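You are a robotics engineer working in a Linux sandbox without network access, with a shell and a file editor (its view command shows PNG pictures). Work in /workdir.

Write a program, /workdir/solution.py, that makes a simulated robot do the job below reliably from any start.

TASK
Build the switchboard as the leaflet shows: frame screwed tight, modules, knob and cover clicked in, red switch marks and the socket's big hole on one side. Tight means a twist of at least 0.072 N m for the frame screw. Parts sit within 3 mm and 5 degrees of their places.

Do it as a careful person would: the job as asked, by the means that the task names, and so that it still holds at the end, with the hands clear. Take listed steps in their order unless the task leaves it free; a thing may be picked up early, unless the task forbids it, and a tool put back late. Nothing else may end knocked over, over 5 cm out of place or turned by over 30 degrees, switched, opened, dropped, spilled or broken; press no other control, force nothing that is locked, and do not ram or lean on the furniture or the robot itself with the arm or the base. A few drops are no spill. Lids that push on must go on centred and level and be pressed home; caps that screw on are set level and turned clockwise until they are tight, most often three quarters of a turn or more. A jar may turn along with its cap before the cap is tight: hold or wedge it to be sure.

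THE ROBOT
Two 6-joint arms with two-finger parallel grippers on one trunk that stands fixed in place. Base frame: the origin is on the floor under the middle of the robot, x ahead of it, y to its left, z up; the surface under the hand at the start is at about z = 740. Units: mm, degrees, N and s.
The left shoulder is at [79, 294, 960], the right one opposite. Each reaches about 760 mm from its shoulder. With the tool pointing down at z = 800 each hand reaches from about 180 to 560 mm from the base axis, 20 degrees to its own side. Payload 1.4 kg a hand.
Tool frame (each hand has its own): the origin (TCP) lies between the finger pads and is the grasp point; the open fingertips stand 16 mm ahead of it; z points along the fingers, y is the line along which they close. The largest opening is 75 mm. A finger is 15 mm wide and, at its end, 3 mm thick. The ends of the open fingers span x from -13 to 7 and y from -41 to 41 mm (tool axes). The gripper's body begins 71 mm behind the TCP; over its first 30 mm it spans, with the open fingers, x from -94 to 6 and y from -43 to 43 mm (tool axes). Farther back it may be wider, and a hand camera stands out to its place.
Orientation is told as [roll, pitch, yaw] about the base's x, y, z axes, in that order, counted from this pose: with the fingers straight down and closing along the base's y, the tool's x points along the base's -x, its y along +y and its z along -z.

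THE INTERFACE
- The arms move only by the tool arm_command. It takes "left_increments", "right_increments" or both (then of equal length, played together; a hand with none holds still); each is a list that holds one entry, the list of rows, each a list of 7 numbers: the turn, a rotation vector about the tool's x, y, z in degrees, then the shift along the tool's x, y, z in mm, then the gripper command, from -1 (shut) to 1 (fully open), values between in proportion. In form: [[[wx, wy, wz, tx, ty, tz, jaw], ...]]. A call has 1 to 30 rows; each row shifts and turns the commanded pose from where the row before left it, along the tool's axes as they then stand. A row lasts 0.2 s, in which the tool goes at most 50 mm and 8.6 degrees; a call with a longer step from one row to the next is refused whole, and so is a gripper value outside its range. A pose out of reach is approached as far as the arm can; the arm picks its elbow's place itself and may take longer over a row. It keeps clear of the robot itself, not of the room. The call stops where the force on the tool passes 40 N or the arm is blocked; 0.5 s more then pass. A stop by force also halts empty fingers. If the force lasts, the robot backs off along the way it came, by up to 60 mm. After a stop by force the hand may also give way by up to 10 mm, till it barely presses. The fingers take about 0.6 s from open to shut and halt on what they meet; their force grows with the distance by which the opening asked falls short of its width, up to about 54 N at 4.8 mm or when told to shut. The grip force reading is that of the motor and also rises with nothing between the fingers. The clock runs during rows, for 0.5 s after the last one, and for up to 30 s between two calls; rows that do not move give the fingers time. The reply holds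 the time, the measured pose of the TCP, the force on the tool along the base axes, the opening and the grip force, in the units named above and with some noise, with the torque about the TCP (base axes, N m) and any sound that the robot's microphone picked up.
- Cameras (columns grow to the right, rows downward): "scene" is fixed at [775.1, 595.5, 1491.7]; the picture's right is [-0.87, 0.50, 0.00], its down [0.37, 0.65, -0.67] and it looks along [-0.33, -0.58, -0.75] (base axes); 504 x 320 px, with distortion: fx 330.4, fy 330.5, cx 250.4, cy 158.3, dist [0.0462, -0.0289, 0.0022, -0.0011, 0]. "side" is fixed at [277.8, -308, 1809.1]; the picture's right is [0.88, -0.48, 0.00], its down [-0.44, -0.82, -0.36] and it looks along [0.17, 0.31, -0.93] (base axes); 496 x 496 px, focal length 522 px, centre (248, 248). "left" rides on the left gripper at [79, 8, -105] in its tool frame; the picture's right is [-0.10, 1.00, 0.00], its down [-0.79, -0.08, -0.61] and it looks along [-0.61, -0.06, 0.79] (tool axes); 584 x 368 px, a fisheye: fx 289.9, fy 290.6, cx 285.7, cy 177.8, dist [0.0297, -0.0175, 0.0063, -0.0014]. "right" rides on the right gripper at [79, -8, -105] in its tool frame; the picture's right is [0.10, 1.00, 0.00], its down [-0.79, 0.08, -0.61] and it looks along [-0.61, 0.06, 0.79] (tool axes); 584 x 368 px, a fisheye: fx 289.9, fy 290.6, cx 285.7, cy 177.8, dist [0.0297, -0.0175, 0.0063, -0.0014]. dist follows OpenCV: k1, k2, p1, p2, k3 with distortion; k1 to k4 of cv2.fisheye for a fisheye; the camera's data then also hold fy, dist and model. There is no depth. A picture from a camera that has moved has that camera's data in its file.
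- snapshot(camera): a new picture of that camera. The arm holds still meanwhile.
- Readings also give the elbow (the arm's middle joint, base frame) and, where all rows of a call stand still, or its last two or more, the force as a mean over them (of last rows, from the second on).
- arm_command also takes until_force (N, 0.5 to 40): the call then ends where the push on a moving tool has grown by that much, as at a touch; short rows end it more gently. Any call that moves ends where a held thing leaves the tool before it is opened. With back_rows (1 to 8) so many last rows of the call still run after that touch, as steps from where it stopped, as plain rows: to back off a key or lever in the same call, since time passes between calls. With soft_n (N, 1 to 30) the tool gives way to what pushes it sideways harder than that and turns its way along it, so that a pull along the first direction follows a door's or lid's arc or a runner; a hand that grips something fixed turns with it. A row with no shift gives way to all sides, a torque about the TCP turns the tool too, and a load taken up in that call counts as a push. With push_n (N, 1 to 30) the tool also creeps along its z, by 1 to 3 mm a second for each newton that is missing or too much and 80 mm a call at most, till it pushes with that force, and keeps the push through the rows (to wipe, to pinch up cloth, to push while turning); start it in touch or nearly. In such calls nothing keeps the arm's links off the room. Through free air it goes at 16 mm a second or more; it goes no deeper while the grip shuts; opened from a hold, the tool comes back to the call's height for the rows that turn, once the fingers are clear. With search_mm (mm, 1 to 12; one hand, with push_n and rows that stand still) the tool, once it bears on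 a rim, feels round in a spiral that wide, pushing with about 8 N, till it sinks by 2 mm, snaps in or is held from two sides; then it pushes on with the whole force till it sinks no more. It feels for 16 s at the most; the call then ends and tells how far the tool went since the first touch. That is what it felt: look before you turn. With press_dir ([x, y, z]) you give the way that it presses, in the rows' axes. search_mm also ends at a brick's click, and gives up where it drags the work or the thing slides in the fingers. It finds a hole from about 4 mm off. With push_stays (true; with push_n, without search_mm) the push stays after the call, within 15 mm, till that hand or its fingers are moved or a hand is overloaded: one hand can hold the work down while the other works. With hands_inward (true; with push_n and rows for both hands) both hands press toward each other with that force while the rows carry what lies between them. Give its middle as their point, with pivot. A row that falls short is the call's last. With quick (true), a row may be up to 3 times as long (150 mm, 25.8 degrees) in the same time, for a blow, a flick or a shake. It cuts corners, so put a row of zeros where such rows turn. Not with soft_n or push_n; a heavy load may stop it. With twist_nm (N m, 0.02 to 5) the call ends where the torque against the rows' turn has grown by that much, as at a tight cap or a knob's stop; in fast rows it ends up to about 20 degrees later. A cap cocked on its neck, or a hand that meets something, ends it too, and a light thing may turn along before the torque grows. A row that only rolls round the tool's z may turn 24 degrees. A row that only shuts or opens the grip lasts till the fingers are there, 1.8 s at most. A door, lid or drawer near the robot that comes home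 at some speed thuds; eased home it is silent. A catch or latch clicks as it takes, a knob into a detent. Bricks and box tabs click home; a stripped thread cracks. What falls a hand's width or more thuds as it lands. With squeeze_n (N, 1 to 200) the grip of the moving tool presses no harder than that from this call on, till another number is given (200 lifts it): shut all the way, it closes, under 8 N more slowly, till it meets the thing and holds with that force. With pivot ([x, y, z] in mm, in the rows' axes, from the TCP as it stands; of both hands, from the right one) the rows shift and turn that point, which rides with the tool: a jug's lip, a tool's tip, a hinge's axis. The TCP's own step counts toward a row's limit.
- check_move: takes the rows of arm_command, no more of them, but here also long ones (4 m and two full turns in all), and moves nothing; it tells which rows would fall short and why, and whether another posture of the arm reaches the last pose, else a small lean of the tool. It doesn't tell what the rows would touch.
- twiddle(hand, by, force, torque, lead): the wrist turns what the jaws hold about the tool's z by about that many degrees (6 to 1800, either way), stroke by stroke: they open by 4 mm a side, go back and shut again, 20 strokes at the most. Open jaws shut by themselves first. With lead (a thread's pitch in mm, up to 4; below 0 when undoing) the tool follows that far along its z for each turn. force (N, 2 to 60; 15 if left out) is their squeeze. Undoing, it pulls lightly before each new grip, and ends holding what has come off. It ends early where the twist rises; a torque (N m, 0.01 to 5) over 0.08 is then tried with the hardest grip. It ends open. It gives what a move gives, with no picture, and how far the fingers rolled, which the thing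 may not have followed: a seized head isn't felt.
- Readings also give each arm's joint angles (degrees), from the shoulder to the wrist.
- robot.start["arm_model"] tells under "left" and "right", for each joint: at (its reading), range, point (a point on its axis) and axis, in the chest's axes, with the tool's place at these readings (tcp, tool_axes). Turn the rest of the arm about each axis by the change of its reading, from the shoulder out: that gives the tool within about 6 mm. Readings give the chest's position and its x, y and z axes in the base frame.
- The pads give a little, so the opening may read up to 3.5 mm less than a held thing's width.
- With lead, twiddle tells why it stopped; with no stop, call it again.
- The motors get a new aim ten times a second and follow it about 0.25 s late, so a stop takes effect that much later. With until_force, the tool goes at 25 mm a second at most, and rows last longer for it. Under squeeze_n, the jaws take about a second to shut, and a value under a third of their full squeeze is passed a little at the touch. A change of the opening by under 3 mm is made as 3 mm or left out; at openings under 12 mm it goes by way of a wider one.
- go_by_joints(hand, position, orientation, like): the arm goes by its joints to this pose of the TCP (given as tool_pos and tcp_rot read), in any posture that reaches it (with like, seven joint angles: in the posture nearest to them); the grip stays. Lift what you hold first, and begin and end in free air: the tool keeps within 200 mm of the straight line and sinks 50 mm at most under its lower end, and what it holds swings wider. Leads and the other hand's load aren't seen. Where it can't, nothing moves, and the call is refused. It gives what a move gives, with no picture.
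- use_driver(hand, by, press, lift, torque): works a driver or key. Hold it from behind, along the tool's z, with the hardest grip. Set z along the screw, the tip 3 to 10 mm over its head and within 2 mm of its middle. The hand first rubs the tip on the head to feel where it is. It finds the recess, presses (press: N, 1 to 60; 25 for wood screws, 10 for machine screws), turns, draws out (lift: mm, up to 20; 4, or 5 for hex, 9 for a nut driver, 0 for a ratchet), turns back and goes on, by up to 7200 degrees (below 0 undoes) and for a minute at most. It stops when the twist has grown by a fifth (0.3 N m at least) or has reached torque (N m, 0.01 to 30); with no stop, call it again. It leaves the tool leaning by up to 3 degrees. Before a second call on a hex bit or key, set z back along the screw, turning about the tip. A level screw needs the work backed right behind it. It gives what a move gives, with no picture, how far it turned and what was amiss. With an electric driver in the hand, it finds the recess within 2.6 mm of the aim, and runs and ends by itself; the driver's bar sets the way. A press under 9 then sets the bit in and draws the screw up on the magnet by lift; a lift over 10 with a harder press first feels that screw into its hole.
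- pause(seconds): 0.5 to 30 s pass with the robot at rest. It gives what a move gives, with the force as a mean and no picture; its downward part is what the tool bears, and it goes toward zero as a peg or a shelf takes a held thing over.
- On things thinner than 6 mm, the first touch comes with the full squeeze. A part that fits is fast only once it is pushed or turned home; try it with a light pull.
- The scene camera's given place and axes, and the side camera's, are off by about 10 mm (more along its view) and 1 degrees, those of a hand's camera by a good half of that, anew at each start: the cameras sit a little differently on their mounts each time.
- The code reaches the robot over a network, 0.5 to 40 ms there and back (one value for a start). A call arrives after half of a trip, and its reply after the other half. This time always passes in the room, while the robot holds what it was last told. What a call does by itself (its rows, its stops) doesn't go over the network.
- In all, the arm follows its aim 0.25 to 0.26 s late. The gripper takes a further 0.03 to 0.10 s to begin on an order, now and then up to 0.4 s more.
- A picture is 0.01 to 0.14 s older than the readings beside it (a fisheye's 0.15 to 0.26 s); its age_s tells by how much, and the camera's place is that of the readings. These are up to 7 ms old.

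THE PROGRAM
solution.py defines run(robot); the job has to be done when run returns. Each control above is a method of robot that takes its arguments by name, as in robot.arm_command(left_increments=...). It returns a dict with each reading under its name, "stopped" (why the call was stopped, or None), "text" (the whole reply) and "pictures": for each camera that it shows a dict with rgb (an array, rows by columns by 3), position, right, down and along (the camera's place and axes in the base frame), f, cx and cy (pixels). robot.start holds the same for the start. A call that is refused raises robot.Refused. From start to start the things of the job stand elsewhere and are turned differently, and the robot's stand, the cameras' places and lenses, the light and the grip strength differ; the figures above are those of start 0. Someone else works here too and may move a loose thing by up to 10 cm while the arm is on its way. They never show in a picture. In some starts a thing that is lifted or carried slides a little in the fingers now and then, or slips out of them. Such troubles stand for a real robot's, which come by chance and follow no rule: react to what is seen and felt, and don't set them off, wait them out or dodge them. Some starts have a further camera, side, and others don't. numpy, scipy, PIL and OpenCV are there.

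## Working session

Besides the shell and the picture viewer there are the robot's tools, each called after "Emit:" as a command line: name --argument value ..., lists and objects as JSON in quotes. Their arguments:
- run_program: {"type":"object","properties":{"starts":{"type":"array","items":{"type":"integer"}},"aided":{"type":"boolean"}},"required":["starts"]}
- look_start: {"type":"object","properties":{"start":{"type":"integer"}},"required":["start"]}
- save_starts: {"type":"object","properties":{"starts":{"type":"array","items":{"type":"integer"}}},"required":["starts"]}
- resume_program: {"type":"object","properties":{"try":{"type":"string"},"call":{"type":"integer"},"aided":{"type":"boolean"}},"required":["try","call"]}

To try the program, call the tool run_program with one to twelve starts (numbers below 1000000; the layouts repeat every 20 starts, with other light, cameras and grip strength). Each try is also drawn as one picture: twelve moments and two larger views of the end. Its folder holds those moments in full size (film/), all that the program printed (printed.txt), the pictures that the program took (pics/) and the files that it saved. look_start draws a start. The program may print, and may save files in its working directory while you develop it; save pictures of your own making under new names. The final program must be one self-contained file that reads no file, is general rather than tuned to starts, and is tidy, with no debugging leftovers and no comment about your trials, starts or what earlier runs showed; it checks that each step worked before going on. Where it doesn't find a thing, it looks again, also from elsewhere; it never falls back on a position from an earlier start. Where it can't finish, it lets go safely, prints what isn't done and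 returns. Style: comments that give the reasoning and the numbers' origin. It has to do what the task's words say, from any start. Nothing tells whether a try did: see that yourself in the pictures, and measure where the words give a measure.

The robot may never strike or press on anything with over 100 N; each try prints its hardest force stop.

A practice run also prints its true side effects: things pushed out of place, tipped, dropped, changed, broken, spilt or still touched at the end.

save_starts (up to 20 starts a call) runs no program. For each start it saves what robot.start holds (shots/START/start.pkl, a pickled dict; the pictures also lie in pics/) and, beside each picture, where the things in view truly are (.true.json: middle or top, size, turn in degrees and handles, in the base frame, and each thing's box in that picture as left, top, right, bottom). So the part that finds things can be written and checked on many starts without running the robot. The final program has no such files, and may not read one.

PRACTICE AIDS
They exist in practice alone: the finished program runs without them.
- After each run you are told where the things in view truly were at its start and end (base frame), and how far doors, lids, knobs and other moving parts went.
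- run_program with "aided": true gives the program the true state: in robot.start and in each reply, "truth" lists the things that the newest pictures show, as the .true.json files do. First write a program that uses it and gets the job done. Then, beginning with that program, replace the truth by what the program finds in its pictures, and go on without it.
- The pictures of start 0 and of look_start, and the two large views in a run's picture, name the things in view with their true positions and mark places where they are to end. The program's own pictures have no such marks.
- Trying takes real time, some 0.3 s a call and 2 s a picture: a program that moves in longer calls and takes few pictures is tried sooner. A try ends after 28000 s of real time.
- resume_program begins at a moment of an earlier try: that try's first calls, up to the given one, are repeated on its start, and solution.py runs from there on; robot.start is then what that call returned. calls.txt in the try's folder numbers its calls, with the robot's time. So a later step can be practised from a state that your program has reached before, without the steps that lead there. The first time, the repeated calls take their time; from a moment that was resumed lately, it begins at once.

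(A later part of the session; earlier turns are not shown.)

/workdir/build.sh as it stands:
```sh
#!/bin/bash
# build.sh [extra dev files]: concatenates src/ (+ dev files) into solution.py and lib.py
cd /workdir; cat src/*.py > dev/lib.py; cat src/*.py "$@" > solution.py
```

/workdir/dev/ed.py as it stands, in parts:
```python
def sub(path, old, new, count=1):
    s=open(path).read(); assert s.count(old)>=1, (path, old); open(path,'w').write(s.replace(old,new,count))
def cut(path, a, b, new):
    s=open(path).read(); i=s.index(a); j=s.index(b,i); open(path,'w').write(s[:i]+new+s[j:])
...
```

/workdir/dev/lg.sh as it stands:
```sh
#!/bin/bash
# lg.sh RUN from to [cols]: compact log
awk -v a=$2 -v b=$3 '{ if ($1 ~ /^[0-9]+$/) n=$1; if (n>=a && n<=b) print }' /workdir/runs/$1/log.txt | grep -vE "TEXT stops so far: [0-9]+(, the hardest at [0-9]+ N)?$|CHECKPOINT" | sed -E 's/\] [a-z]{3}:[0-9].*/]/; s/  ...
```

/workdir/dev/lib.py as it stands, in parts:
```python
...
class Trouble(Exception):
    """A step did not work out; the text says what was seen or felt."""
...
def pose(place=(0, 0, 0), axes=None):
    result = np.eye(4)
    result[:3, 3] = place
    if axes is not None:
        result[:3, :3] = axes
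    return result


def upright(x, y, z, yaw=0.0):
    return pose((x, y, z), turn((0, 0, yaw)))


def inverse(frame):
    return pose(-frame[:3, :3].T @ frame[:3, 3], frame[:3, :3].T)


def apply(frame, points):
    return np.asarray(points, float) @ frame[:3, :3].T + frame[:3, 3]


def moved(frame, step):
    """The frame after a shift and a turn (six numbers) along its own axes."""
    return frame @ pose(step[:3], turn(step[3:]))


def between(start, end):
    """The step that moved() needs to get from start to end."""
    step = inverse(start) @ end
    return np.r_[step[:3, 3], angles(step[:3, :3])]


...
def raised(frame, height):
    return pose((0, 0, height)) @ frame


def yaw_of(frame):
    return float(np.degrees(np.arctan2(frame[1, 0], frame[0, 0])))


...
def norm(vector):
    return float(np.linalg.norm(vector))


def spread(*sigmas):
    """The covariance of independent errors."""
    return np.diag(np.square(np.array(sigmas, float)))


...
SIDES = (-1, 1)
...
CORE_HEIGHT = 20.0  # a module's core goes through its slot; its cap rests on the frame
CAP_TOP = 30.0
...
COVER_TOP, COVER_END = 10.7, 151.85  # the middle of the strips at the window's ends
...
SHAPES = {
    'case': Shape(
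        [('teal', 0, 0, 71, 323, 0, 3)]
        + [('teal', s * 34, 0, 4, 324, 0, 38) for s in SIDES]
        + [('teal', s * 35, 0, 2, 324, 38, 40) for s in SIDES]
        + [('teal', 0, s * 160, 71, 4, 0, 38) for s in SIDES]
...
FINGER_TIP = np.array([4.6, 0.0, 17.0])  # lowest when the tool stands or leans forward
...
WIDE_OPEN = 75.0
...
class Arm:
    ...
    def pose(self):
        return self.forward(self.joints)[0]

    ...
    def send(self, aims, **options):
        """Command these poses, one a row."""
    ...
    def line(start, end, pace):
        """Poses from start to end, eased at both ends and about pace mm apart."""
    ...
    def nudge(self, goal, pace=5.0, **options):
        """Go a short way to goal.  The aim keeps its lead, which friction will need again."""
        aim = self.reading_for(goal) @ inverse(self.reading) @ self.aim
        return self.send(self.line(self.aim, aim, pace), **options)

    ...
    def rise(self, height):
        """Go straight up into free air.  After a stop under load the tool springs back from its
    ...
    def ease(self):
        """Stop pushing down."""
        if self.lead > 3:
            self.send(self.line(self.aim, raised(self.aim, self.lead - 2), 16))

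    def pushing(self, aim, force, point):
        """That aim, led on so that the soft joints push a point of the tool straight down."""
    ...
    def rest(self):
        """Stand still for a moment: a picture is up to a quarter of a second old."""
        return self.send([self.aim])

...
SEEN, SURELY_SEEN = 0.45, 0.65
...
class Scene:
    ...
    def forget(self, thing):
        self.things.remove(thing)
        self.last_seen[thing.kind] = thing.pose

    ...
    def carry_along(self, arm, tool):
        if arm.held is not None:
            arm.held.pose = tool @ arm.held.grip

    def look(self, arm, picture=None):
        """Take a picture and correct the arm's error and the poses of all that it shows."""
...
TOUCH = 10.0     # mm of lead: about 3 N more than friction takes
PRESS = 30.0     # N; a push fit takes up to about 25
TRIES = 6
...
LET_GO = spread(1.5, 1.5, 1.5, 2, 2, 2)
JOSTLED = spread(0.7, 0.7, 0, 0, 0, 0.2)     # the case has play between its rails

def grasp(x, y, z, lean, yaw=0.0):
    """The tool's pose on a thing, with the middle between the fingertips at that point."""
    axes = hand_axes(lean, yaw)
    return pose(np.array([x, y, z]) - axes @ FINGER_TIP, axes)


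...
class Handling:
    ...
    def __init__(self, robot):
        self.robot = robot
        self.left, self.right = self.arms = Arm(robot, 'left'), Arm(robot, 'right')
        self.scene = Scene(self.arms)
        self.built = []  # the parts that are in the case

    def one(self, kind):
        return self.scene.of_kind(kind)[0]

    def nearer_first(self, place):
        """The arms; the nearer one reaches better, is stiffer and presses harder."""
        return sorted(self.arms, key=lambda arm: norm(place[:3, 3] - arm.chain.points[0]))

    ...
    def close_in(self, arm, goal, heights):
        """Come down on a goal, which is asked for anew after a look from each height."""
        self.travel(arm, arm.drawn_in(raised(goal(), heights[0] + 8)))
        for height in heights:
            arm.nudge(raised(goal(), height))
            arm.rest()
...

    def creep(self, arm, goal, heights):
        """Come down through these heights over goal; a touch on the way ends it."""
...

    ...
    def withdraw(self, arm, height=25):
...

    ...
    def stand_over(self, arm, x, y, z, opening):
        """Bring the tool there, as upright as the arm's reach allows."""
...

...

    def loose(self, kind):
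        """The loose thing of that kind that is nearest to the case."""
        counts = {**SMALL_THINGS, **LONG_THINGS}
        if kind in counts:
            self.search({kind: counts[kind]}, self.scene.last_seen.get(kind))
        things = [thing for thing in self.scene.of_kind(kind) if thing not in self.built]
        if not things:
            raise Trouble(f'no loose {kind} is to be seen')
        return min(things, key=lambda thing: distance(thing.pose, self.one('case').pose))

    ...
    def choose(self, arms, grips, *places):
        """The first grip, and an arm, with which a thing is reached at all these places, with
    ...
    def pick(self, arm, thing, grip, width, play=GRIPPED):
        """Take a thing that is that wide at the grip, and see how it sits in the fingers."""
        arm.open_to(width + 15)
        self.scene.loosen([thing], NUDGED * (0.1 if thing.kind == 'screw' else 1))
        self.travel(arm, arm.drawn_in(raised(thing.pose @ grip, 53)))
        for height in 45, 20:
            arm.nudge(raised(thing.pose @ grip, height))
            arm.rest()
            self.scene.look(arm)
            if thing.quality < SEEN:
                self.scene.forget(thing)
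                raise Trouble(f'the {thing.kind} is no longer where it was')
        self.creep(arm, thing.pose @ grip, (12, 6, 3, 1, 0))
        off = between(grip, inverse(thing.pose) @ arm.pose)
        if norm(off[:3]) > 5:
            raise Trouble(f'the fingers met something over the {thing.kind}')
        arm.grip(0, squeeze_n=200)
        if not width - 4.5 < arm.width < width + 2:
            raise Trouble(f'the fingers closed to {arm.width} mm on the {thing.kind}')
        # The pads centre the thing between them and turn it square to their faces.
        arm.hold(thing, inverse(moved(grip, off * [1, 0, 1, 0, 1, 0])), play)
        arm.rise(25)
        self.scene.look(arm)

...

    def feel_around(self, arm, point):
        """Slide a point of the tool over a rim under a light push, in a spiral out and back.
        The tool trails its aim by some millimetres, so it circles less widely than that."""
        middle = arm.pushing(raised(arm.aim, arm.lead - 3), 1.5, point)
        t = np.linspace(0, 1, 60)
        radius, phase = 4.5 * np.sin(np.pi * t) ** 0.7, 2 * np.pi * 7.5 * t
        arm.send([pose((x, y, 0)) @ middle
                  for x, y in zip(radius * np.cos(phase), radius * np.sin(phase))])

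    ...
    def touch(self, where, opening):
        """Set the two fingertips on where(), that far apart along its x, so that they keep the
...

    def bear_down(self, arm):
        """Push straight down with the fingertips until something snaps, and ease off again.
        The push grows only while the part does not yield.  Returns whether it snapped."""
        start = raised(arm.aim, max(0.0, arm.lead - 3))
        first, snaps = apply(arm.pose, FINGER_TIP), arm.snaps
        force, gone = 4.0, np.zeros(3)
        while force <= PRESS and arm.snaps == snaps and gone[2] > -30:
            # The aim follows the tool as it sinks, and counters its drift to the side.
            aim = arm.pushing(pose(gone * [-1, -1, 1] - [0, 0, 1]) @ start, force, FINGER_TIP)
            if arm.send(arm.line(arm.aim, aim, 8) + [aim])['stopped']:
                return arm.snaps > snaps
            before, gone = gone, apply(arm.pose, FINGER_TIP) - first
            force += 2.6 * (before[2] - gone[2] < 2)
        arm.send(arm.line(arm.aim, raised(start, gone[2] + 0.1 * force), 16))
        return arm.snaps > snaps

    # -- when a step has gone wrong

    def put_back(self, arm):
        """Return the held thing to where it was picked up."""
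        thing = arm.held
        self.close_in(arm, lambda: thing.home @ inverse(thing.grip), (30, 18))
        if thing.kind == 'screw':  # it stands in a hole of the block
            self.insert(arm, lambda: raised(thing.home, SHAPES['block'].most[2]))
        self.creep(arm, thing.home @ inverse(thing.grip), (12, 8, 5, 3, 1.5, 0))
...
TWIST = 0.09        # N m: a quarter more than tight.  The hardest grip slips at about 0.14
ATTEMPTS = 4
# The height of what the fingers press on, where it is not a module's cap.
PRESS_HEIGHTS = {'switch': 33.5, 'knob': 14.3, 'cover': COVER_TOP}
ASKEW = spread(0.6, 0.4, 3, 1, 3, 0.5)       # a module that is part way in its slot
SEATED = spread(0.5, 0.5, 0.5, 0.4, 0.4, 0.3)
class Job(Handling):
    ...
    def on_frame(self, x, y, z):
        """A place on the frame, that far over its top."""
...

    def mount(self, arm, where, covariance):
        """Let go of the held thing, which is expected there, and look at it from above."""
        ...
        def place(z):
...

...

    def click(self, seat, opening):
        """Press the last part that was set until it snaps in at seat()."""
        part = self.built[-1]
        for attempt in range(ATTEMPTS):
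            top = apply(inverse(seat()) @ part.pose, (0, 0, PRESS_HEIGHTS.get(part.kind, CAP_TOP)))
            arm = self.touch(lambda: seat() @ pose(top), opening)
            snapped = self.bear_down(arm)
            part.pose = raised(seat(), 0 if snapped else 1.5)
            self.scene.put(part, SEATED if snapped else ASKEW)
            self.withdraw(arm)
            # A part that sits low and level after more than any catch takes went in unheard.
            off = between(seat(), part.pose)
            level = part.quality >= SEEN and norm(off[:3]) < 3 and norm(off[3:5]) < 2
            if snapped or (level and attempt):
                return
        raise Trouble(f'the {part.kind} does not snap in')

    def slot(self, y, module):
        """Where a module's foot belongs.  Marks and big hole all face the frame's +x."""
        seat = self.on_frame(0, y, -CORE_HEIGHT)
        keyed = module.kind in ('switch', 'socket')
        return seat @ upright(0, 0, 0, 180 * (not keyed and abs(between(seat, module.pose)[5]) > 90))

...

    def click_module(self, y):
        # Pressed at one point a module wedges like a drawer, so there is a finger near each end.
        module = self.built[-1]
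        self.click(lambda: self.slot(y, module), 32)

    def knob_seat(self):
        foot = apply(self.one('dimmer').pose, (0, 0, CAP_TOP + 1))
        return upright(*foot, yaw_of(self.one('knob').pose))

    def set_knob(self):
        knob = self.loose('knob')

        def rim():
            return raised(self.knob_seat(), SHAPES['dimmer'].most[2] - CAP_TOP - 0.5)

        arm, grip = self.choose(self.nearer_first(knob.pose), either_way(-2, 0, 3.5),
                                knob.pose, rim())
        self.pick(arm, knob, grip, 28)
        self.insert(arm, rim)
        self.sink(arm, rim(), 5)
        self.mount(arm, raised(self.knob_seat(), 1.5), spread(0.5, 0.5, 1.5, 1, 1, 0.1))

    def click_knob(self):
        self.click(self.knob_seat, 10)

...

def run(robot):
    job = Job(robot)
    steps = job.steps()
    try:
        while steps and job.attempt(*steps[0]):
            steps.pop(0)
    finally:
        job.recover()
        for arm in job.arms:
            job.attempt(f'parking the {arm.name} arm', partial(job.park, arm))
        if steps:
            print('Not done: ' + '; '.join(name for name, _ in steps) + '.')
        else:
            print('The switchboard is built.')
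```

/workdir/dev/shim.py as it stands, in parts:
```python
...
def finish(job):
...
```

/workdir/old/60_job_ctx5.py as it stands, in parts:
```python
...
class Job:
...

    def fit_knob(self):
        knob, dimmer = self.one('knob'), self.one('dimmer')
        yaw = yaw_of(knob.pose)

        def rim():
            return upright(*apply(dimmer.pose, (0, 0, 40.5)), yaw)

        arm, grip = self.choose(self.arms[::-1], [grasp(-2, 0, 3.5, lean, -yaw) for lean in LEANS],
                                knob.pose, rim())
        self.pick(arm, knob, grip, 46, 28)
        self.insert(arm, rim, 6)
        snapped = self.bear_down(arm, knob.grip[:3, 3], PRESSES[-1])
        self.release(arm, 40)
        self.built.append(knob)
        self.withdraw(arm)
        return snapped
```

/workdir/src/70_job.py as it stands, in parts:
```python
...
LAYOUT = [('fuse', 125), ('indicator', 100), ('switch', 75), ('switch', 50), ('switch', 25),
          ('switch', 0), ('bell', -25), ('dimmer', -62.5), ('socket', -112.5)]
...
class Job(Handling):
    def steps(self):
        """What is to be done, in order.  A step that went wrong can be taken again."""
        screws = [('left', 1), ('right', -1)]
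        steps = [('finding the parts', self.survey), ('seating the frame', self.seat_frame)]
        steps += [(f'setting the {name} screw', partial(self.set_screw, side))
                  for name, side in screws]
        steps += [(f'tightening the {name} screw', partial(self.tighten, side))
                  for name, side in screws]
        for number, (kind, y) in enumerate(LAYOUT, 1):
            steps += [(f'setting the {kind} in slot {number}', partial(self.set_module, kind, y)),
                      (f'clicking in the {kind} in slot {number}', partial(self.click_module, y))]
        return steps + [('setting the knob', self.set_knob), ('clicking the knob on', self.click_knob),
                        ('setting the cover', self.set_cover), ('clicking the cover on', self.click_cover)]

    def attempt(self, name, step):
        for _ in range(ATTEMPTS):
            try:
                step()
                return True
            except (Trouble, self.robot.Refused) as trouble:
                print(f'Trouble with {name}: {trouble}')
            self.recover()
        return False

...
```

```bash
cd /workdir && cat dev/ed.py && cat > /tmp/e1.py <<'EOF'
exec(open('/workdir/dev/ed.py').read())
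sub(A,'''        """Stop pushing down."""
        if self.lead > 3:
            self.send(self.line(self.aim, raised(self.aim, self.lead - 2), 16))
''','''        """Stop pushing: the aim comes back to within what the joints' friction holds."""
        lead = between(self.reading, self.aim)
        if self.lead > 3 or norm(lead[:3]) > 6:
            self.send(self.line(self.aim, moved(self.reading, lead * 2.5 / norm(lead[:3])), 16))
''')
sub(H,'''        self.creep(arm, thing.pose @ grip, (12, 6, 3, 1, 0))
        off = between(grip, inverse(thing.pose) @ arm.pose)
        if norm(off[:3]) > 5:
            raise Trouble(f'the fingers met something over the {thing.kind}')
''','''        # Now and then the joints stick and then jump by some millimetres.
        for _ in range(3):
            self.creep(arm, thing.pose @ grip, (12, 6, 3, 1, 0))
            off = between(grip, inverse(thing.pose) @ arm.pose)
            if norm(off[:3]) < 2.5:
                break
            arm.ease()
            arm.rise(22)
            self.scene.look(arm)
        else:
            raise Trouble(f'the fingers do not get to their place on the {thing.kind}')
''')
sub(H,'''    def feel_around(self, arm, point):
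        """Slide a point of the tool over a rim under a light push, in a spiral out and back.
        The tool trails its aim by some millimetres, so it circles less widely than that."""
        middle = arm.pushing(raised(arm.aim, arm.lead - 3), 1.5, point)
''','''    def feel_around(self, arm, point, shift=(0, 0)):
        """Slide a point of the tool over a rim under a light push, in a spiral out and back.
        The tool trails its aim by some millimetres, so it circles less widely than that."""
        middle = arm.pushing(pose((*shift, arm.lead - 3)) @ arm.aim, 1.5, point)
''')
cut(J,'''        for number, (kind, y) in enumerate(LAYOUT, 1):''','''    def attempt(self''','''        steps += [(f'fitting the {kind} in slot {number}', partial(self.fit_module, kind, y))
                  for number, (kind, y) in enumerate(LAYOUT, 1)]
        return steps + [('fitting the knob', self.fit_knob), ('fitting the cover', self.fit_cover)]

''')
EOF
python3 /tmp/e1.py; sed -n 20,45p src/70_job.py
```

```text
def sub(path, old, new, count=1):
    s=open(path).read(); assert s.count(old)>=1, (path, old); open(path,'w').write(s.replace(old,new,count))
def cut(path, a, b, new):
    s=open(path).read(); i=s.index(a); j=s.index(b,i); open(path,'w').write(s[:i]+new+s[j:])
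B,S,P,A,SC,H,J=['/workdir/src/'+n+'.py' for n in ('10_base','20_shapes','30_pictures','40_arm','50_scene','60_handling','70_job')]

class Job(Handling):
    def steps(self):
        """What is to be done, in order.  A step that went wrong can be taken again."""
        screws = [('left', 1), ('right', -1)]
        steps = [('finding the parts', self.survey), ('seating the frame', self.seat_frame)]
        steps += [(f'setting the {name} screw', partial(self.set_screw, side))
                  for name, side in screws]
        steps += [(f'tightening the {name} screw', partial(self.tighten, side))
                  for name, side in screws]
        steps += [(f'fitting the {kind} in slot {number}', partial(self.fit_module, kind, y))
                  for number, (kind, y) in enumerate(LAYOUT, 1)]
        return steps + [('fitting the knob', self.fit_knob), ('fitting the cover', self.fit_cover)]

    def attempt(self, name, step):
        for _ in range(ATTEMPTS):
            try:
                step()
                return True
            except (Trouble, self.robot.Refused) as trouble:
                print(f'Trouble with {name}: {trouble}')
            self.recover()
        return False

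    def recover(self):
        """Clear the hands; if that goes wrong too, it is tried again from where it got to."""
```

```bash
cd /workdir && cat > /tmp/e2.py <<'EOF'
exec(open('/workdir/dev/ed.py').read())
sub(H,"if norm(off[:3]) < 2.5:","if norm(off[:3]) < 3:")
sub(H,'''        self.built = []  # the parts that are in the case
''','''        self.built = []  # the parts that are in the case

    @property
    def snaps(self):
        return self.left.snaps + self.right.snaps
''')
cut(H,'''    def bear_down(self, arm):''','''    # -- when a step has gone wrong''','''    def bear_down(self, arm):
        """Push straight down with the fingertips until something snaps, and ease off again.
        The push grows only while the part does not yield."""
        start = raised(arm.aim, max(0.0, arm.lead - 3))
        first, snaps = apply(arm.pose, FINGER_TIP), self.snaps
        force, gone = 4.0, np.zeros(3)
        while force <= PRESS and self.snaps == snaps and gone[2] > -30:
            # The aim follows the tool as it sinks, and counters its drift to the side.
            aim = arm.pushing(pose(gone * [-1, -1, 1] - [0, 0, 1]) @ start, force, FINGER_TIP)
            if arm.send(arm.line(arm.aim, aim, 8) + [aim])['stopped']:
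                return
            before, gone = gone, apply(arm.pose, FINGER_TIP) - first
            force += 2.6 * (before[2] - gone[2] < 2)
        arm.send(arm.line(arm.aim, raised(start, gone[2] + 0.1 * force), 16))

''')
sub(H,'''    def loose(self, kind):''','''    def find_again(self, thing):
        """Look for a thing round the place where it should be.  Returns whether it is seen."""
        expected = thing.pose
        for offset in (-25, 0, 85), (-50, 30, 110), (-50, -30, 110):
            arm = self.nearer_first(expected)[0]
            self.stand_over(arm, *expected[:3, 3] + offset, WIDE_OPEN)
            thing.pose = expected
            self.scene.put(thing, ASTRAY)
            self.scene.look(arm)
            if thing.quality >= SEEN + 0.1:
                return True
        self.scene.forget(thing)
        return False

    def loose(self, kind):''')
sub(H,'''JOSTLED =''','''ASTRAY = spread(6, 6, 3, 3, 3, 3)            # a thing that is not seen where it was let go
JOSTLED =''')

cut(J,'''    def click(self, seat, opening):''','''    def slot(self''','''    def fit(self, put, seat, opening):
        """Set a part with put(), and press it with the fingers that far apart until it snaps
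        in at seat(part).  An unsnapped part lies only a millimetre high, so the sound tells."""
        if self.waiting is None:
            self.snaps_before = self.snaps
            put()
            self.waiting = self.built[-1]
        part = self.waiting
        for press in range(PRESSES):
            if self.snaps > self.snaps_before:
                break
            self.check_place(part, seat)
            top = apply(inverse(seat(part)) @ part.pose, (0, 0, PRESS_HEIGHTS.get(part.kind, CAP_TOP)))
            arm = self.touch(lambda: seat(part) @ pose(top), opening)
            if press:  # it may rest on an edge
                self.feel_around(arm, FINGER_TIP, (seat(part) - part.pose)[:2, 3])
            self.bear_down(arm)
            snapped = self.snaps > self.snaps_before
            part.pose = raised(seat(part), 0 if snapped else 1.5)
            self.scene.put(part, SEATED if snapped else ASKEW)
            self.withdraw(arm)
        # A part that sits low and level after more than any catch takes went in unheard.
        off = between(seat(part), part.pose)
        level = part.quality >= SEEN and norm(off[:3]) < 1.5 and norm(off[3:5]) < 2
        if self.snaps == self.snaps_before and not level:
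            raise Trouble(f'the {part.kind} does not snap in')
        self.waiting = None

    def check_place(self, part, seat):
        """A part that is not on its place is not pressed, but taken for loose again."""
        seen = part.quality >= SEEN or self.find_again(part)
        off = between(seat(part), part.pose)
        if not seen or norm(off[:2]) > 8 or norm(off[3:]) > 15:
            self.built.remove(part)
            self.waiting = None
            raise Trouble(f'the {part.kind} is not on its place')

''')
sub(J,'''    def click_module(self, y):
        # Pressed at one point a module wedges like a drawer, so there is a finger near each end.
        module = self.built[-1]
        self.click(lambda: self.slot(y, module), 32)

    def knob_seat(self):
        foot = apply(self.one('dimmer').pose, (0, 0, CAP_TOP + 1))
        return upright(*foot, yaw_of(self.one('knob').pose))
''','''    def fit_module(self, kind, y):
        # Pressed at one point a module wedges like a drawer, so there is a finger near each end.
        self.fit(partial(self.set_module, kind, y), partial(self.slot, y), 32)

    def knob_seat(self, knob):
        return upright(*apply(self.one('dimmer').pose, (0, 0, CAP_TOP + 1)), yaw_of(knob.pose))
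''')
sub(J,"raised(self.knob_seat(), SHAPES","raised(self.knob_seat(knob), SHAPES")
sub(J,"raised(self.knob_seat(), 1.5)","raised(self.knob_seat(knob), 1.5)")
cut(J,'''    def click_knob(self):''','''def run(robot)''','''    def fit_knob(self):
        self.fit(self.set_knob, self.knob_seat, 10)

    def cover_seat(self, cover):
        seat = self.on_frame(0, 0, 0)
        return seat @ upright(0, 0, 0, 180 * (abs(between(seat, cover.pose)[5]) > 90))

    def set_cover(self):
        cover = self.loose('cover')
        ends = np.array([(0, side * COVER_END, 0) for side in SIDES])

        def goal():
            return self.cover_seat(cover) @ inverse(cover.grip)

        def beside():
            """How far either end lies beside its place."""
            return np.abs(apply(inverse(self.cover_seat(cover)) @ cover.pose, ends) - ends)[:, :2].max()

        # The cover is wider than the jaws, but light enough to be held by a strip at its end.
        grips = [upright(0, 0, 0, yaw) @ grasp(-12, side * COVER_END, 3.5, lean)
                 for lean in LEANS for yaw in (0, 180) for side in SIDES]
        arm, grip = self.choose(self.arms, grips, cover.pose, self.cover_seat(cover))
        self.pick(arm, cover, grip, 28.3, spread(0.4, 0.3, 0.4, 3, 3, 1))
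        # The finger in the window must stay over the modules' caps.  From there the cover
        # drops, so it has to be within the millimetre that its window has to spare.
        drop = CAP_TOP - CORE_HEIGHT + 2.5 - apply(inverse(cover.grip), FINGER_TIP)[2]
        self.close_in(arm, goal, (40, 26, drop + 6))
        for _ in range(3):
            self.creep(arm, goal(), (drop + 3, drop + 1))
            for _ in range(TRIES):
                self.scene.carry_along(arm, arm.pose)
                if beside() < 0.6 or arm.lead > TOUCH:
                    break
                arm.nudge(raised(goal(), drop))
            arm.rest()
            self.scene.look(arm)
            if beside() < 0.8 or arm.lead > TOUCH:
                break
        self.mount(arm, raised(cover.pose, 1 - between(self.cover_seat(cover), cover.pose)[2]),
                   spread(1, 1, 1, 0.4, 1, 0.4))

    def fit_cover(self):
        # The catches are at the middle: the open fingers stand on both long strips there.
        self.fit(self.set_cover, self.cover_seat, 60)


''')
sub(J,'''class Job(Handling):
''','''class Job(Handling):
    waiting = None    # a part that has been set on its place, but has not snapped in yet
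    snaps_before = 0  # how many had been heard when it was taken

''')
sub(J,'ATTEMPTS = 4\n','ATTEMPTS, PRESSES = 4, 3\n')
EOF
python3 /tmp/e2.py
cat > dev/x.py <<'EOF'

RESUME='030_start12/k26.ck'
def steps(job):
    # capture range test: let the cover go 2 mm off in x and y
    seat=Job.cover_seat
    def put():
        Job.cover_seat=lambda s,c: pose((2.0,-1.8,0))@seat(s,c)
        try: job.set_cover()
        finally: Job.cover_seat=seat
    job.attempt('cover',lambda: job.fit(put,job.cover_seat,60)); finish(job)
EOF
./build.sh dev/shim.py dev/x.py; python3 -c "import ast;ast.parse(open('solution.py').read())"; python3 -m pyflakes dev/lib.py 2>/dev/null | head; grep -n "STEP 26" runs/030_start12/log.txt
```

```text
892:725 STEP 26 setting the cover
```

Emit:
resume_program --try "030_start12" --call 725 --aided true

```text
start 12: the program ran to its end; ended at 831 s after 64 calls; force stops 0; side effects: none; picture: runs/031_start12/film.png
truly, at the start (base frame, mm): module frame middle [575.0, -75.0, 763.0], turned -90.0 degrees; fuse module middle [460.0, 145.0, 765.0], turned -90.0 degrees; indicator module middle [460.0, 265.0, 765.0], turned -90.0 degrees; switch module middle [550.0, 145.0, 765.0], turned -90.0 degrees; switch module middle [550.0, 205.0, 765.0], turned -90.0 degrees; switch module middle [550.0, 265.0, 765.0], turned -90.0 degrees; switch module middle [640.0, 205.0, 765.0], turned -90.0 degrees; bell module middle [460.0, 205.0, 765.0], turned -90.0 degrees; dimmer module middle [460.0, -310.0, 768.0], turned -90.0 degrees; socket module middle [460.0, -395.0, 763.0], turned -90.0 degrees; dimmer knob middle [545.0, -310.0, 756.0], turned -90.0 degrees; cover plate middle [680.0, -75.0, 763.0], turned -90.0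 degrees; yellow t-shirt middle [549.0, 492.0, 772.0], its own corners (two of the hem, then the upper outer ends) [[545.0, 571.0, 741.0], [553.0, 499.0, 741.0], [451.0, 443.0, 741.0], [626.0, 547.0, 741.0]], the middle of its top edge [526.0, 408.0, 745.0], 20% lying open; cross screwdriver middle [620.0, -410.0, 763.0], turned -180.0 degrees
truly, at the end (base frame, mm): module frame middle [470.0, -74.0, 787.0], turned -90.0 degrees; fuse module middle [470.0, 51.0, 789.0], turned -90.0 degrees; indicator module middle [470.0, 26.0, 789.0], turned -90.0 degrees; switch module middle [470.0, 1.0, 789.0], turned -90.0 degrees; switch module middle [470.0, -24.0, 789.0], turned -90.0 degrees; switch module middle [470.0, -74.0, 789.0], turned -90.0 degrees; switch module middle [470.0, -50.0, 789.0], turned -90.0 degrees; bell module middle [470.0, -99.0, 789.0], turned -90.0 degrees; dimmer module middle [470.0, -137.0, 793.0], turned -90.0 degrees; socket module middle [470.0, -187.0, 788.0], turned -90.0 degrees; dimmer knob middle [470.0, -137.0, 811.0], turned -90.0 degrees; cover plate middle [470.0, -74.0, 798.0], turned -90.0 degrees; yellow t-shirt middle [549.0, 492.0, 772.0], its own corners (two of the hem, then the upper outer ends) [[545.0, 571.0, 741.0], [553.0, 499.0, 741.0], [451.0, 443.0, 741.0], [626.0, 547.0, 741.0]], the middle of its top edge [526.0, 408.0, 745.0], 20% lying open; switchboard case middle [471.0, -75.0, 768.0], turned -90.0 degrees; cross screwdriver middle [620.0, -410.0, 763.0], turned -180.0 degrees; switchboard board middle [570.0, -75.0, 749.0], turned -90.0 degrees
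789 real 83 s
```

```bash
cd /workdir && dev/lg.sh 031_start12 733 790 170
```

```text
733 r 1 [666 -230 776.9] lag [0.7 -0.3 -1.1] F [-4 -0.9 -0.2] w 43.7 rest<pick
734 LOOK right [0.2 0.3 -0.4 0.1 -0 -0]
735 r 1 [668.2 -228.4 772.9] lag [0.1 -0.1 -0.5] F [7.1 1.6 0.8] w 43.7 miss [0.6 -0.2 -0.6] creep
736 r 2 [668.1 -226.8 771.5] lag [-0.3 -1.5 -4.5] F [3.6 1.1 1.1] w 43.7 miss [0.4 1.5 4] creep
737 r 2 [668.8 -228.8 764.5] lag [-1.5 -0.9 -4.4] F [7.6 1.5 -1.3] w 43.7 miss [1.2 -0.5 -0.1] creep
738 r 1 [666.6 -228.8 760] lag [-0.8 -0.2 -1.9] F [-5.6 -0.6 0.5] w 43.7 miss [-0.8 -0.7 -2.5] creep
739 r 1 [667 -227 760] lag [-0.2 -1.3 -0.4] F [-11.4 -2 1.7] w 43.7 miss [-0.5 1.1 -1.5] creep
740 r 3 [667.4 -228.2 760.5] lag [-0.6 -0.1 -0.9] F [2.8 0.7 0.2] w 27  grip<pick
741 r 4 [664.1 -228.6 775.6] lag [3 0.5 10] F [12.6 1.9 -1.2] w 27 move<rise
742 r 1 [663.9 -228.8 775] lag [3.2 0.6 10.6] F [2.5 0 -1.1] w 27 rest<rise
743 LOOK right [0.4 -0.2 0 -0 0 -0]
 held cover 0.69 dgrip [0.2 0 -1.2 -0.3 -0 -0.2] [675.9 -77.1 771.2][-0.3 1.2 -0.1] true [676, -76, 776] y-90 t1 z [769, 783]
744 r 3 [660.3 -229.4 853] lag [3 0.4 11.6] F [-4.3 0.4 -3.1] w 27 move<go
745 r 7 [456.3 -231.1 857.7] lag [2.4 2.1 4.3] F [5.2 1 -1.5] w 27 move<go
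746 r 1 [456.9 -230.6 842.5] lag [1.9 1.6 -0.4] F [0.5 0.2 1.9] w 27 move<go
747 r 2 [459 -229.4 833.1] lag [1.7 2.1 0.6] F [-0.2 -0.7 1.1] w 27 miss [0.2 -0.4 -1] close_in
748 r 1 [459 -229.4 833.2] lag [1.7 2 0.6] F [0.7 -0.5 -0.2] w 27 rest<close_in
749 LOOK right [-1 -0.7 0.1 -0.1 -0.1 -0]
 moved knob 0.78 [-0.1 -0.7 0.3 -0 0 -0] [469.6 -137.4 803.3][0.1 0 -3] true [470, -137, 811] y-90 t0 z [803, 819]
 held cover 0.67 dgrip [-0 0.1 0 0 0.1 -0] [472.3 -77.6 830.7][-0.2 -0 0] true [473, -77, 837] y-90 t0 z [831, 843]
750 r 3 [459.3 -228.7 821.1] lag [1.5 1.8 -0.4] F [-0.6 -0.3 -0.3] w 27 miss [0.2 0.3 1] close_in
751 r 1 [459.3 -229.2 820.7] lag [1.6 2.3 -0] F [-0.6 -0.4 1.3] w 27 rest<close_in
752 LOOK right [-0.1 0.2 0.2 0 -0 -0]
 moved knob 1.00 [0 -0.2 0.1 0.2 -0.1 0] [469.6 -137.3 803.5][0.3 -0.1 -3] true [470, -137, 811] y-90 t0 z [803, 819]
 held cover 0.67 dgrip [0.3 -0 -0.1 -0 -0 -0.1] [472.1 -76.9 817.8][-0.2 -0.4 -0.2] true [472, -77, 824] y-90 t0 z [818, 830]
753 r 3 [459.6 -228.6 811.1] lag [1.1 1.9 -0.9] F [-3.1 -1.7 1.5] w 27 miss [0.5 0.4 0.8] close_in
754 r 1 [459.7 -229.4 810.6] lag [1 2.7 -0.3] F [0 0.4 0] w 27 rest<close_in
755 LOOK right [-0.2 0.4 0 0 0 -0]
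 moved knob 1.00 [0.1 0.1 -0.1 0.3 -0.4 0] [469.7 -137.2 803.4][0.5 -0.6 -3] true [470, -137, 811] y-90 t0 z [803, 819]
 held cover 0.70 dgrip [-0.1 0 0.1 0 0 0] [472.4 -77 807.8][-0.2 -0.4 -0.2] true [472, -77, 814] y-90 t0 z [808, 820]
756 r 1 [458.3 -228.5 807.2] lag [1.8 2.3 -0.3] F [3.5 1.8 0.4] w 27 miss [-0.8 0.4 -0] creep
757 r 1 [459.8 -227.7 805.3] lag [1.1 1 -0.5] F [0.4 1 0.6] w 27 miss [0.6 1.3 0.2] creep
758 r 1 [458.9 -228.8 803.8] lag [1.3 0.9 -0] F [0.6 0 0.1] w 27 miss [-0.3 0.1 -0.5] set_cover
759 r 1 [458.9 -228.8 803.7] lag [1.3 0.8 0.1] F [-0.2 0.5 0.9] w 27 rest<set_cover
760 LOOK right [-0 0.5 0.1 0 -0 -0]
 moved knob 0.98 [0 -0 -0 0.2 -0.2 0.1] [469.7 -137.1 803.4][0.7 -0.8 -3] true [470, -137, 811] y-90 t0 z [803, 819]
 held cover 0.67 dgrip [-0.3 0 0.1 0 0 0.1] [471 -76.2 801.4][0.1 -0.1 -0] true [471, -76, 807] y-90 t0 z [801, 813]
761 r 3 [458.7 -228.3 803.2] lag [1.6 0.8 0.5] F [1 0.8 -0.1] w 37 grip<release
762 r 4 [456.7 -228.6 824.1] lag [1.9 0.4 4] F [3.7 1.5 -2.1] w 37 move<rise
763 r 1 [456.7 -228.6 824] lag [2 0.3 4.2] F [0.4 0.6 -1] w 37 rest<rise
764 LOOK right [0.1 -0.1 0 -0.1 0 -0]
 moved cover 0.74 [-0.5 1.5 0.2 -0.1 0.1 0.1] [470.2 -74.8 792.8][-0 -0 -0] true [470, -75, 799] y-90 t0 z [793, 804]
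765 r 1 [455.1 -228.8 858.3] lag [0.9 -0.1 1.8] F [0 0.6 -1.2] w 59.9 move<go
766 r 17 [471.4 -77.1 860.2] lag [-1.2 2.4 -0.2] F [0.9 0 -0.9] w 59.9 move<go
767 r 2 [473.6 -74.8 827.7] lag [-3.3 0 -4.3] F [-0.7 -1.1 0.6] w 59.9 move<go
768 r 3 [467.7 -75.4 813.5] lag [-1 0.6 -2.2] F [-3.1 -0.9 0.8] w 59.9 miss [-2.4 -0.7 -2] close_in
769 r 1 [468.1 -75.5 813.7] lag [-1.3 0.7 -2.4] F [0.7 -0.1 1.1] w 59.9 rest<close_in
770 LOOK right [1.3 -0.6 -0.7 0 0.1 -0]
 moved cover 0.90 [-0.4 0.1 0.2 0 0.1 0.2] [469.8 -74.8 793.1][0 0 0.2] true [470, -75, 799] y-90 t0 z [793, 804]
771 r 2 [468.9 -76.3 809.8] lag [-0.2 2.1 -2.6] F [-6 -2.7 -0.5] w 59.9 miss [-1.1 -1.5 0.3] creep
772 r 1 [472.8 -74.9 807.5] lag [-2.8 2.4 -3.6] F [6.2 3 1.1] w 59.9 miss [2.5 -0.1 1] creep
773 r 1 [469.4 -72.9 803.6] lag [-2 0.5 -2.7] F [-1.9 -2.2 -0.3] w 59.9 miss [-0.9 1.8 -0.9] creep
774 r 1 [469.8 -73.6 803.4] lag [-1.6 -0.7 -3.6] F [-1.4 -1.2 1] w 59.9 miss [-0.5 1.1 0.9] creep
775 r 3 [469.6 -74.4 802.3] lag [-8.1 -3.8 -15.8] F [-7.7 -4.5 3.9] w 59.9 bear_down<fit<<lambda>
776 r 3 [468.7 -73.5 801.9] lag [-11.6 -6.7 -24.9] F [-2.5 -2.9 7.5] w 59.9 bear_down<fit<<lambda>
777 r 3 [468.8 -73.8 801.3] lag [-15.5 -10 -33] F [2.6 0.6 11.2] w 59.9 bear_down<fit<<lambda>
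778 r 3 [468.8 -74.2 800.8] lag [-20.4 -12.1 -40.9] F [1.2 1.3 13.9] w 59.9 bear_down<fit<<lambda>
779 r 3 [468.3 -73.8 800.3] lag [-24.9 -15.2 -48.8] F [-1 -1.2 14.5] w 59.9 bear_down<fit<<lambda>
780 TEXT heard: snap
780 r 3 [468 -74 799.1] lag [-29.2 -18.3 -55.8] F [1.6 0.6 19.1] w 59.9 bear_down<fit<<lambda>
781 r 5 [469.3 -73 802.2] lag [-1.1 -1.2 -4.2] F [-6 -3.3 0] w 59.9 bear_down<fit<<lambda>
782 r 4 [468 -74.3 822.5] lag [1.2 1.2 4.8] F [-0.4 -0.3 -1.9] w 59.9 move<rise
783 r 1 [468 -74.3 822.4] lag [1.2 1.2 4.9] F [0.2 -0.7 -1.5] w 59.9 rest<rise
784 LOOK right [0 0.1 -0.2 0 0.1 -0]
 moved cover 0.96 [0.1 0 0.8 -0.2 0 0.2] [469.4 -75 792.5][-0.3 -0.1 0.2] true [470, -74, 798] y-90 t0 z [792, 803]
785 r 3 [467.6 -74 823] lag [1.3 0.9 4.5] F [1.4 -0.1 0.1] w 69.9 grip<clear_hands
786 r 4 [466.8 -74.1 848.1] lag [0.7 -0 5] F [6.8 3.8 -0.2] w 69.9 move<rise
787 r 1 [466.8 -74.2 847.7] lag [0.7 0.1 5.4] F [0.7 -0.3 -1.2] w 69.9 rest<rise
788 r 1 [466.9 -73.5 856.7] lag [-0.1 -0.7 3.4] F [-3.2 -2.8 -1.5] w 69.9 move<go
789 r 17 [287.7 -323.7 912.6] lag [-2.3 -1 0.8] F [1.9 0.8 0.2] w 69.9 move<go
789 PRINT real 83 s
```

```bash
cd /workdir && sed -i 's/pose((2.0,-1.8,0))/pose((-3.5,4.0,0))/' dev/x.py && ./build.sh dev/shim.py dev/x.py
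```

```text
(no output)
```

Emit:
resume_program --try "030_start12" --call 725 --aided true

```text
start 12: the program ran to its end; ended at 1231 s after 372 calls; force stops 0; side effects: none; picture: runs/032_start12/film.png
truly, at the start (base frame, mm): module frame middle [575.0, -75.0, 763.0], turned -90.0 degrees; fuse module middle [460.0, 145.0, 765.0], turned -90.0 degrees; indicator module middle [460.0, 265.0, 765.0], turned -90.0 degrees; switch module middle [550.0, 145.0, 765.0], turned -90.0 degrees; switch module middle [550.0, 205.0, 765.0], turned -90.0 degrees; switch module middle [550.0, 265.0, 765.0], turned -90.0 degrees; switch module middle [640.0, 205.0, 765.0], turned -90.0 degrees; bell module middle [460.0, 205.0, 765.0], turned -90.0 degrees; dimmer module middle [460.0, -310.0, 768.0], turned -90.0 degrees; socket module middle [460.0, -395.0, 763.0], turned -90.0 degrees; dimmer knob middle [545.0, -310.0, 756.0], turned -90.0 degrees; cover plate middle [680.0, -75.0, 763.0], turned -90.0 degrees; yellow t-shirt middle [549.0, 492.0, 772.0], its own corners (two of the hem, then the upper outer ends) [[545.0, 571.0, 741.0], [553.0, 499.0, 741.0], [451.0, 443.0, 741.0], [626.0, 547.0, 741.0]], the middle of its top edge [526.0, 408.0, 745.0], 20% lying open; cross screwdriver middle [620.0, -410.0, 763.0], turned -180.0 degrees
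truly, at the end (base frame, mm): module frame middle [472.0, -74.0, 787.0], turned -90.0 degrees; fuse module middle [472.0, 51.0, 789.0], turned -90.0 degrees; indicator module middle [472.0, 26.0, 789.0], turned -90.0 degrees; switch module middle [472.0, 1.0, 789.0], turned -90.0 degrees; switch module middle [472.0, -24.0, 789.0], turned -90.0 degrees; switch module middle [472.0, -74.0, 789.0], turned -90.0 degrees; switch module middle [472.0, -49.0, 789.0], turned -90.0 degrees; bell module middle [471.0, -99.0, 789.0], turned -90.0 degrees; dimmer module middle [472.0, -137.0, 793.0], turned -90.0 degrees; socket module middle [472.0, -187.0, 788.0], turned -90.0 degrees; dimmer knob middle [472.0, -137.0, 811.0], turned -90.0 degrees; cover plate middle [472.0, -70.0, 800.0], turned -90.0 degrees; yellow t-shirt middle [549.0, 492.0, 772.0], its own corners (two of the hem, then the upper outer ends) [[545.0, 571.0, 741.0], [553.0, 499.0, 741.0], [451.0, 443.0, 741.0], [626.0, 547.0, 741.0]], the middle of its top edge [526.0, 408.0, 745.0], 20% lying open; switchboard case middle [472.0, -75.0, 768.0], turned -90.0 degrees; cross screwdriver middle [621.0, -410.0, 763.0], turned -180.0 degrees; switchboard board middle [571.0, -75.0, 749.0], turned -90.0 degrees
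839 Trouble with cover: the cover does not snap in
924 Trouble with cover: the cover does not snap in
1007 Trouble with cover: the cover does not snap in
1089 Trouble with cover: the cover does not snap in
1097 real 907 s
```

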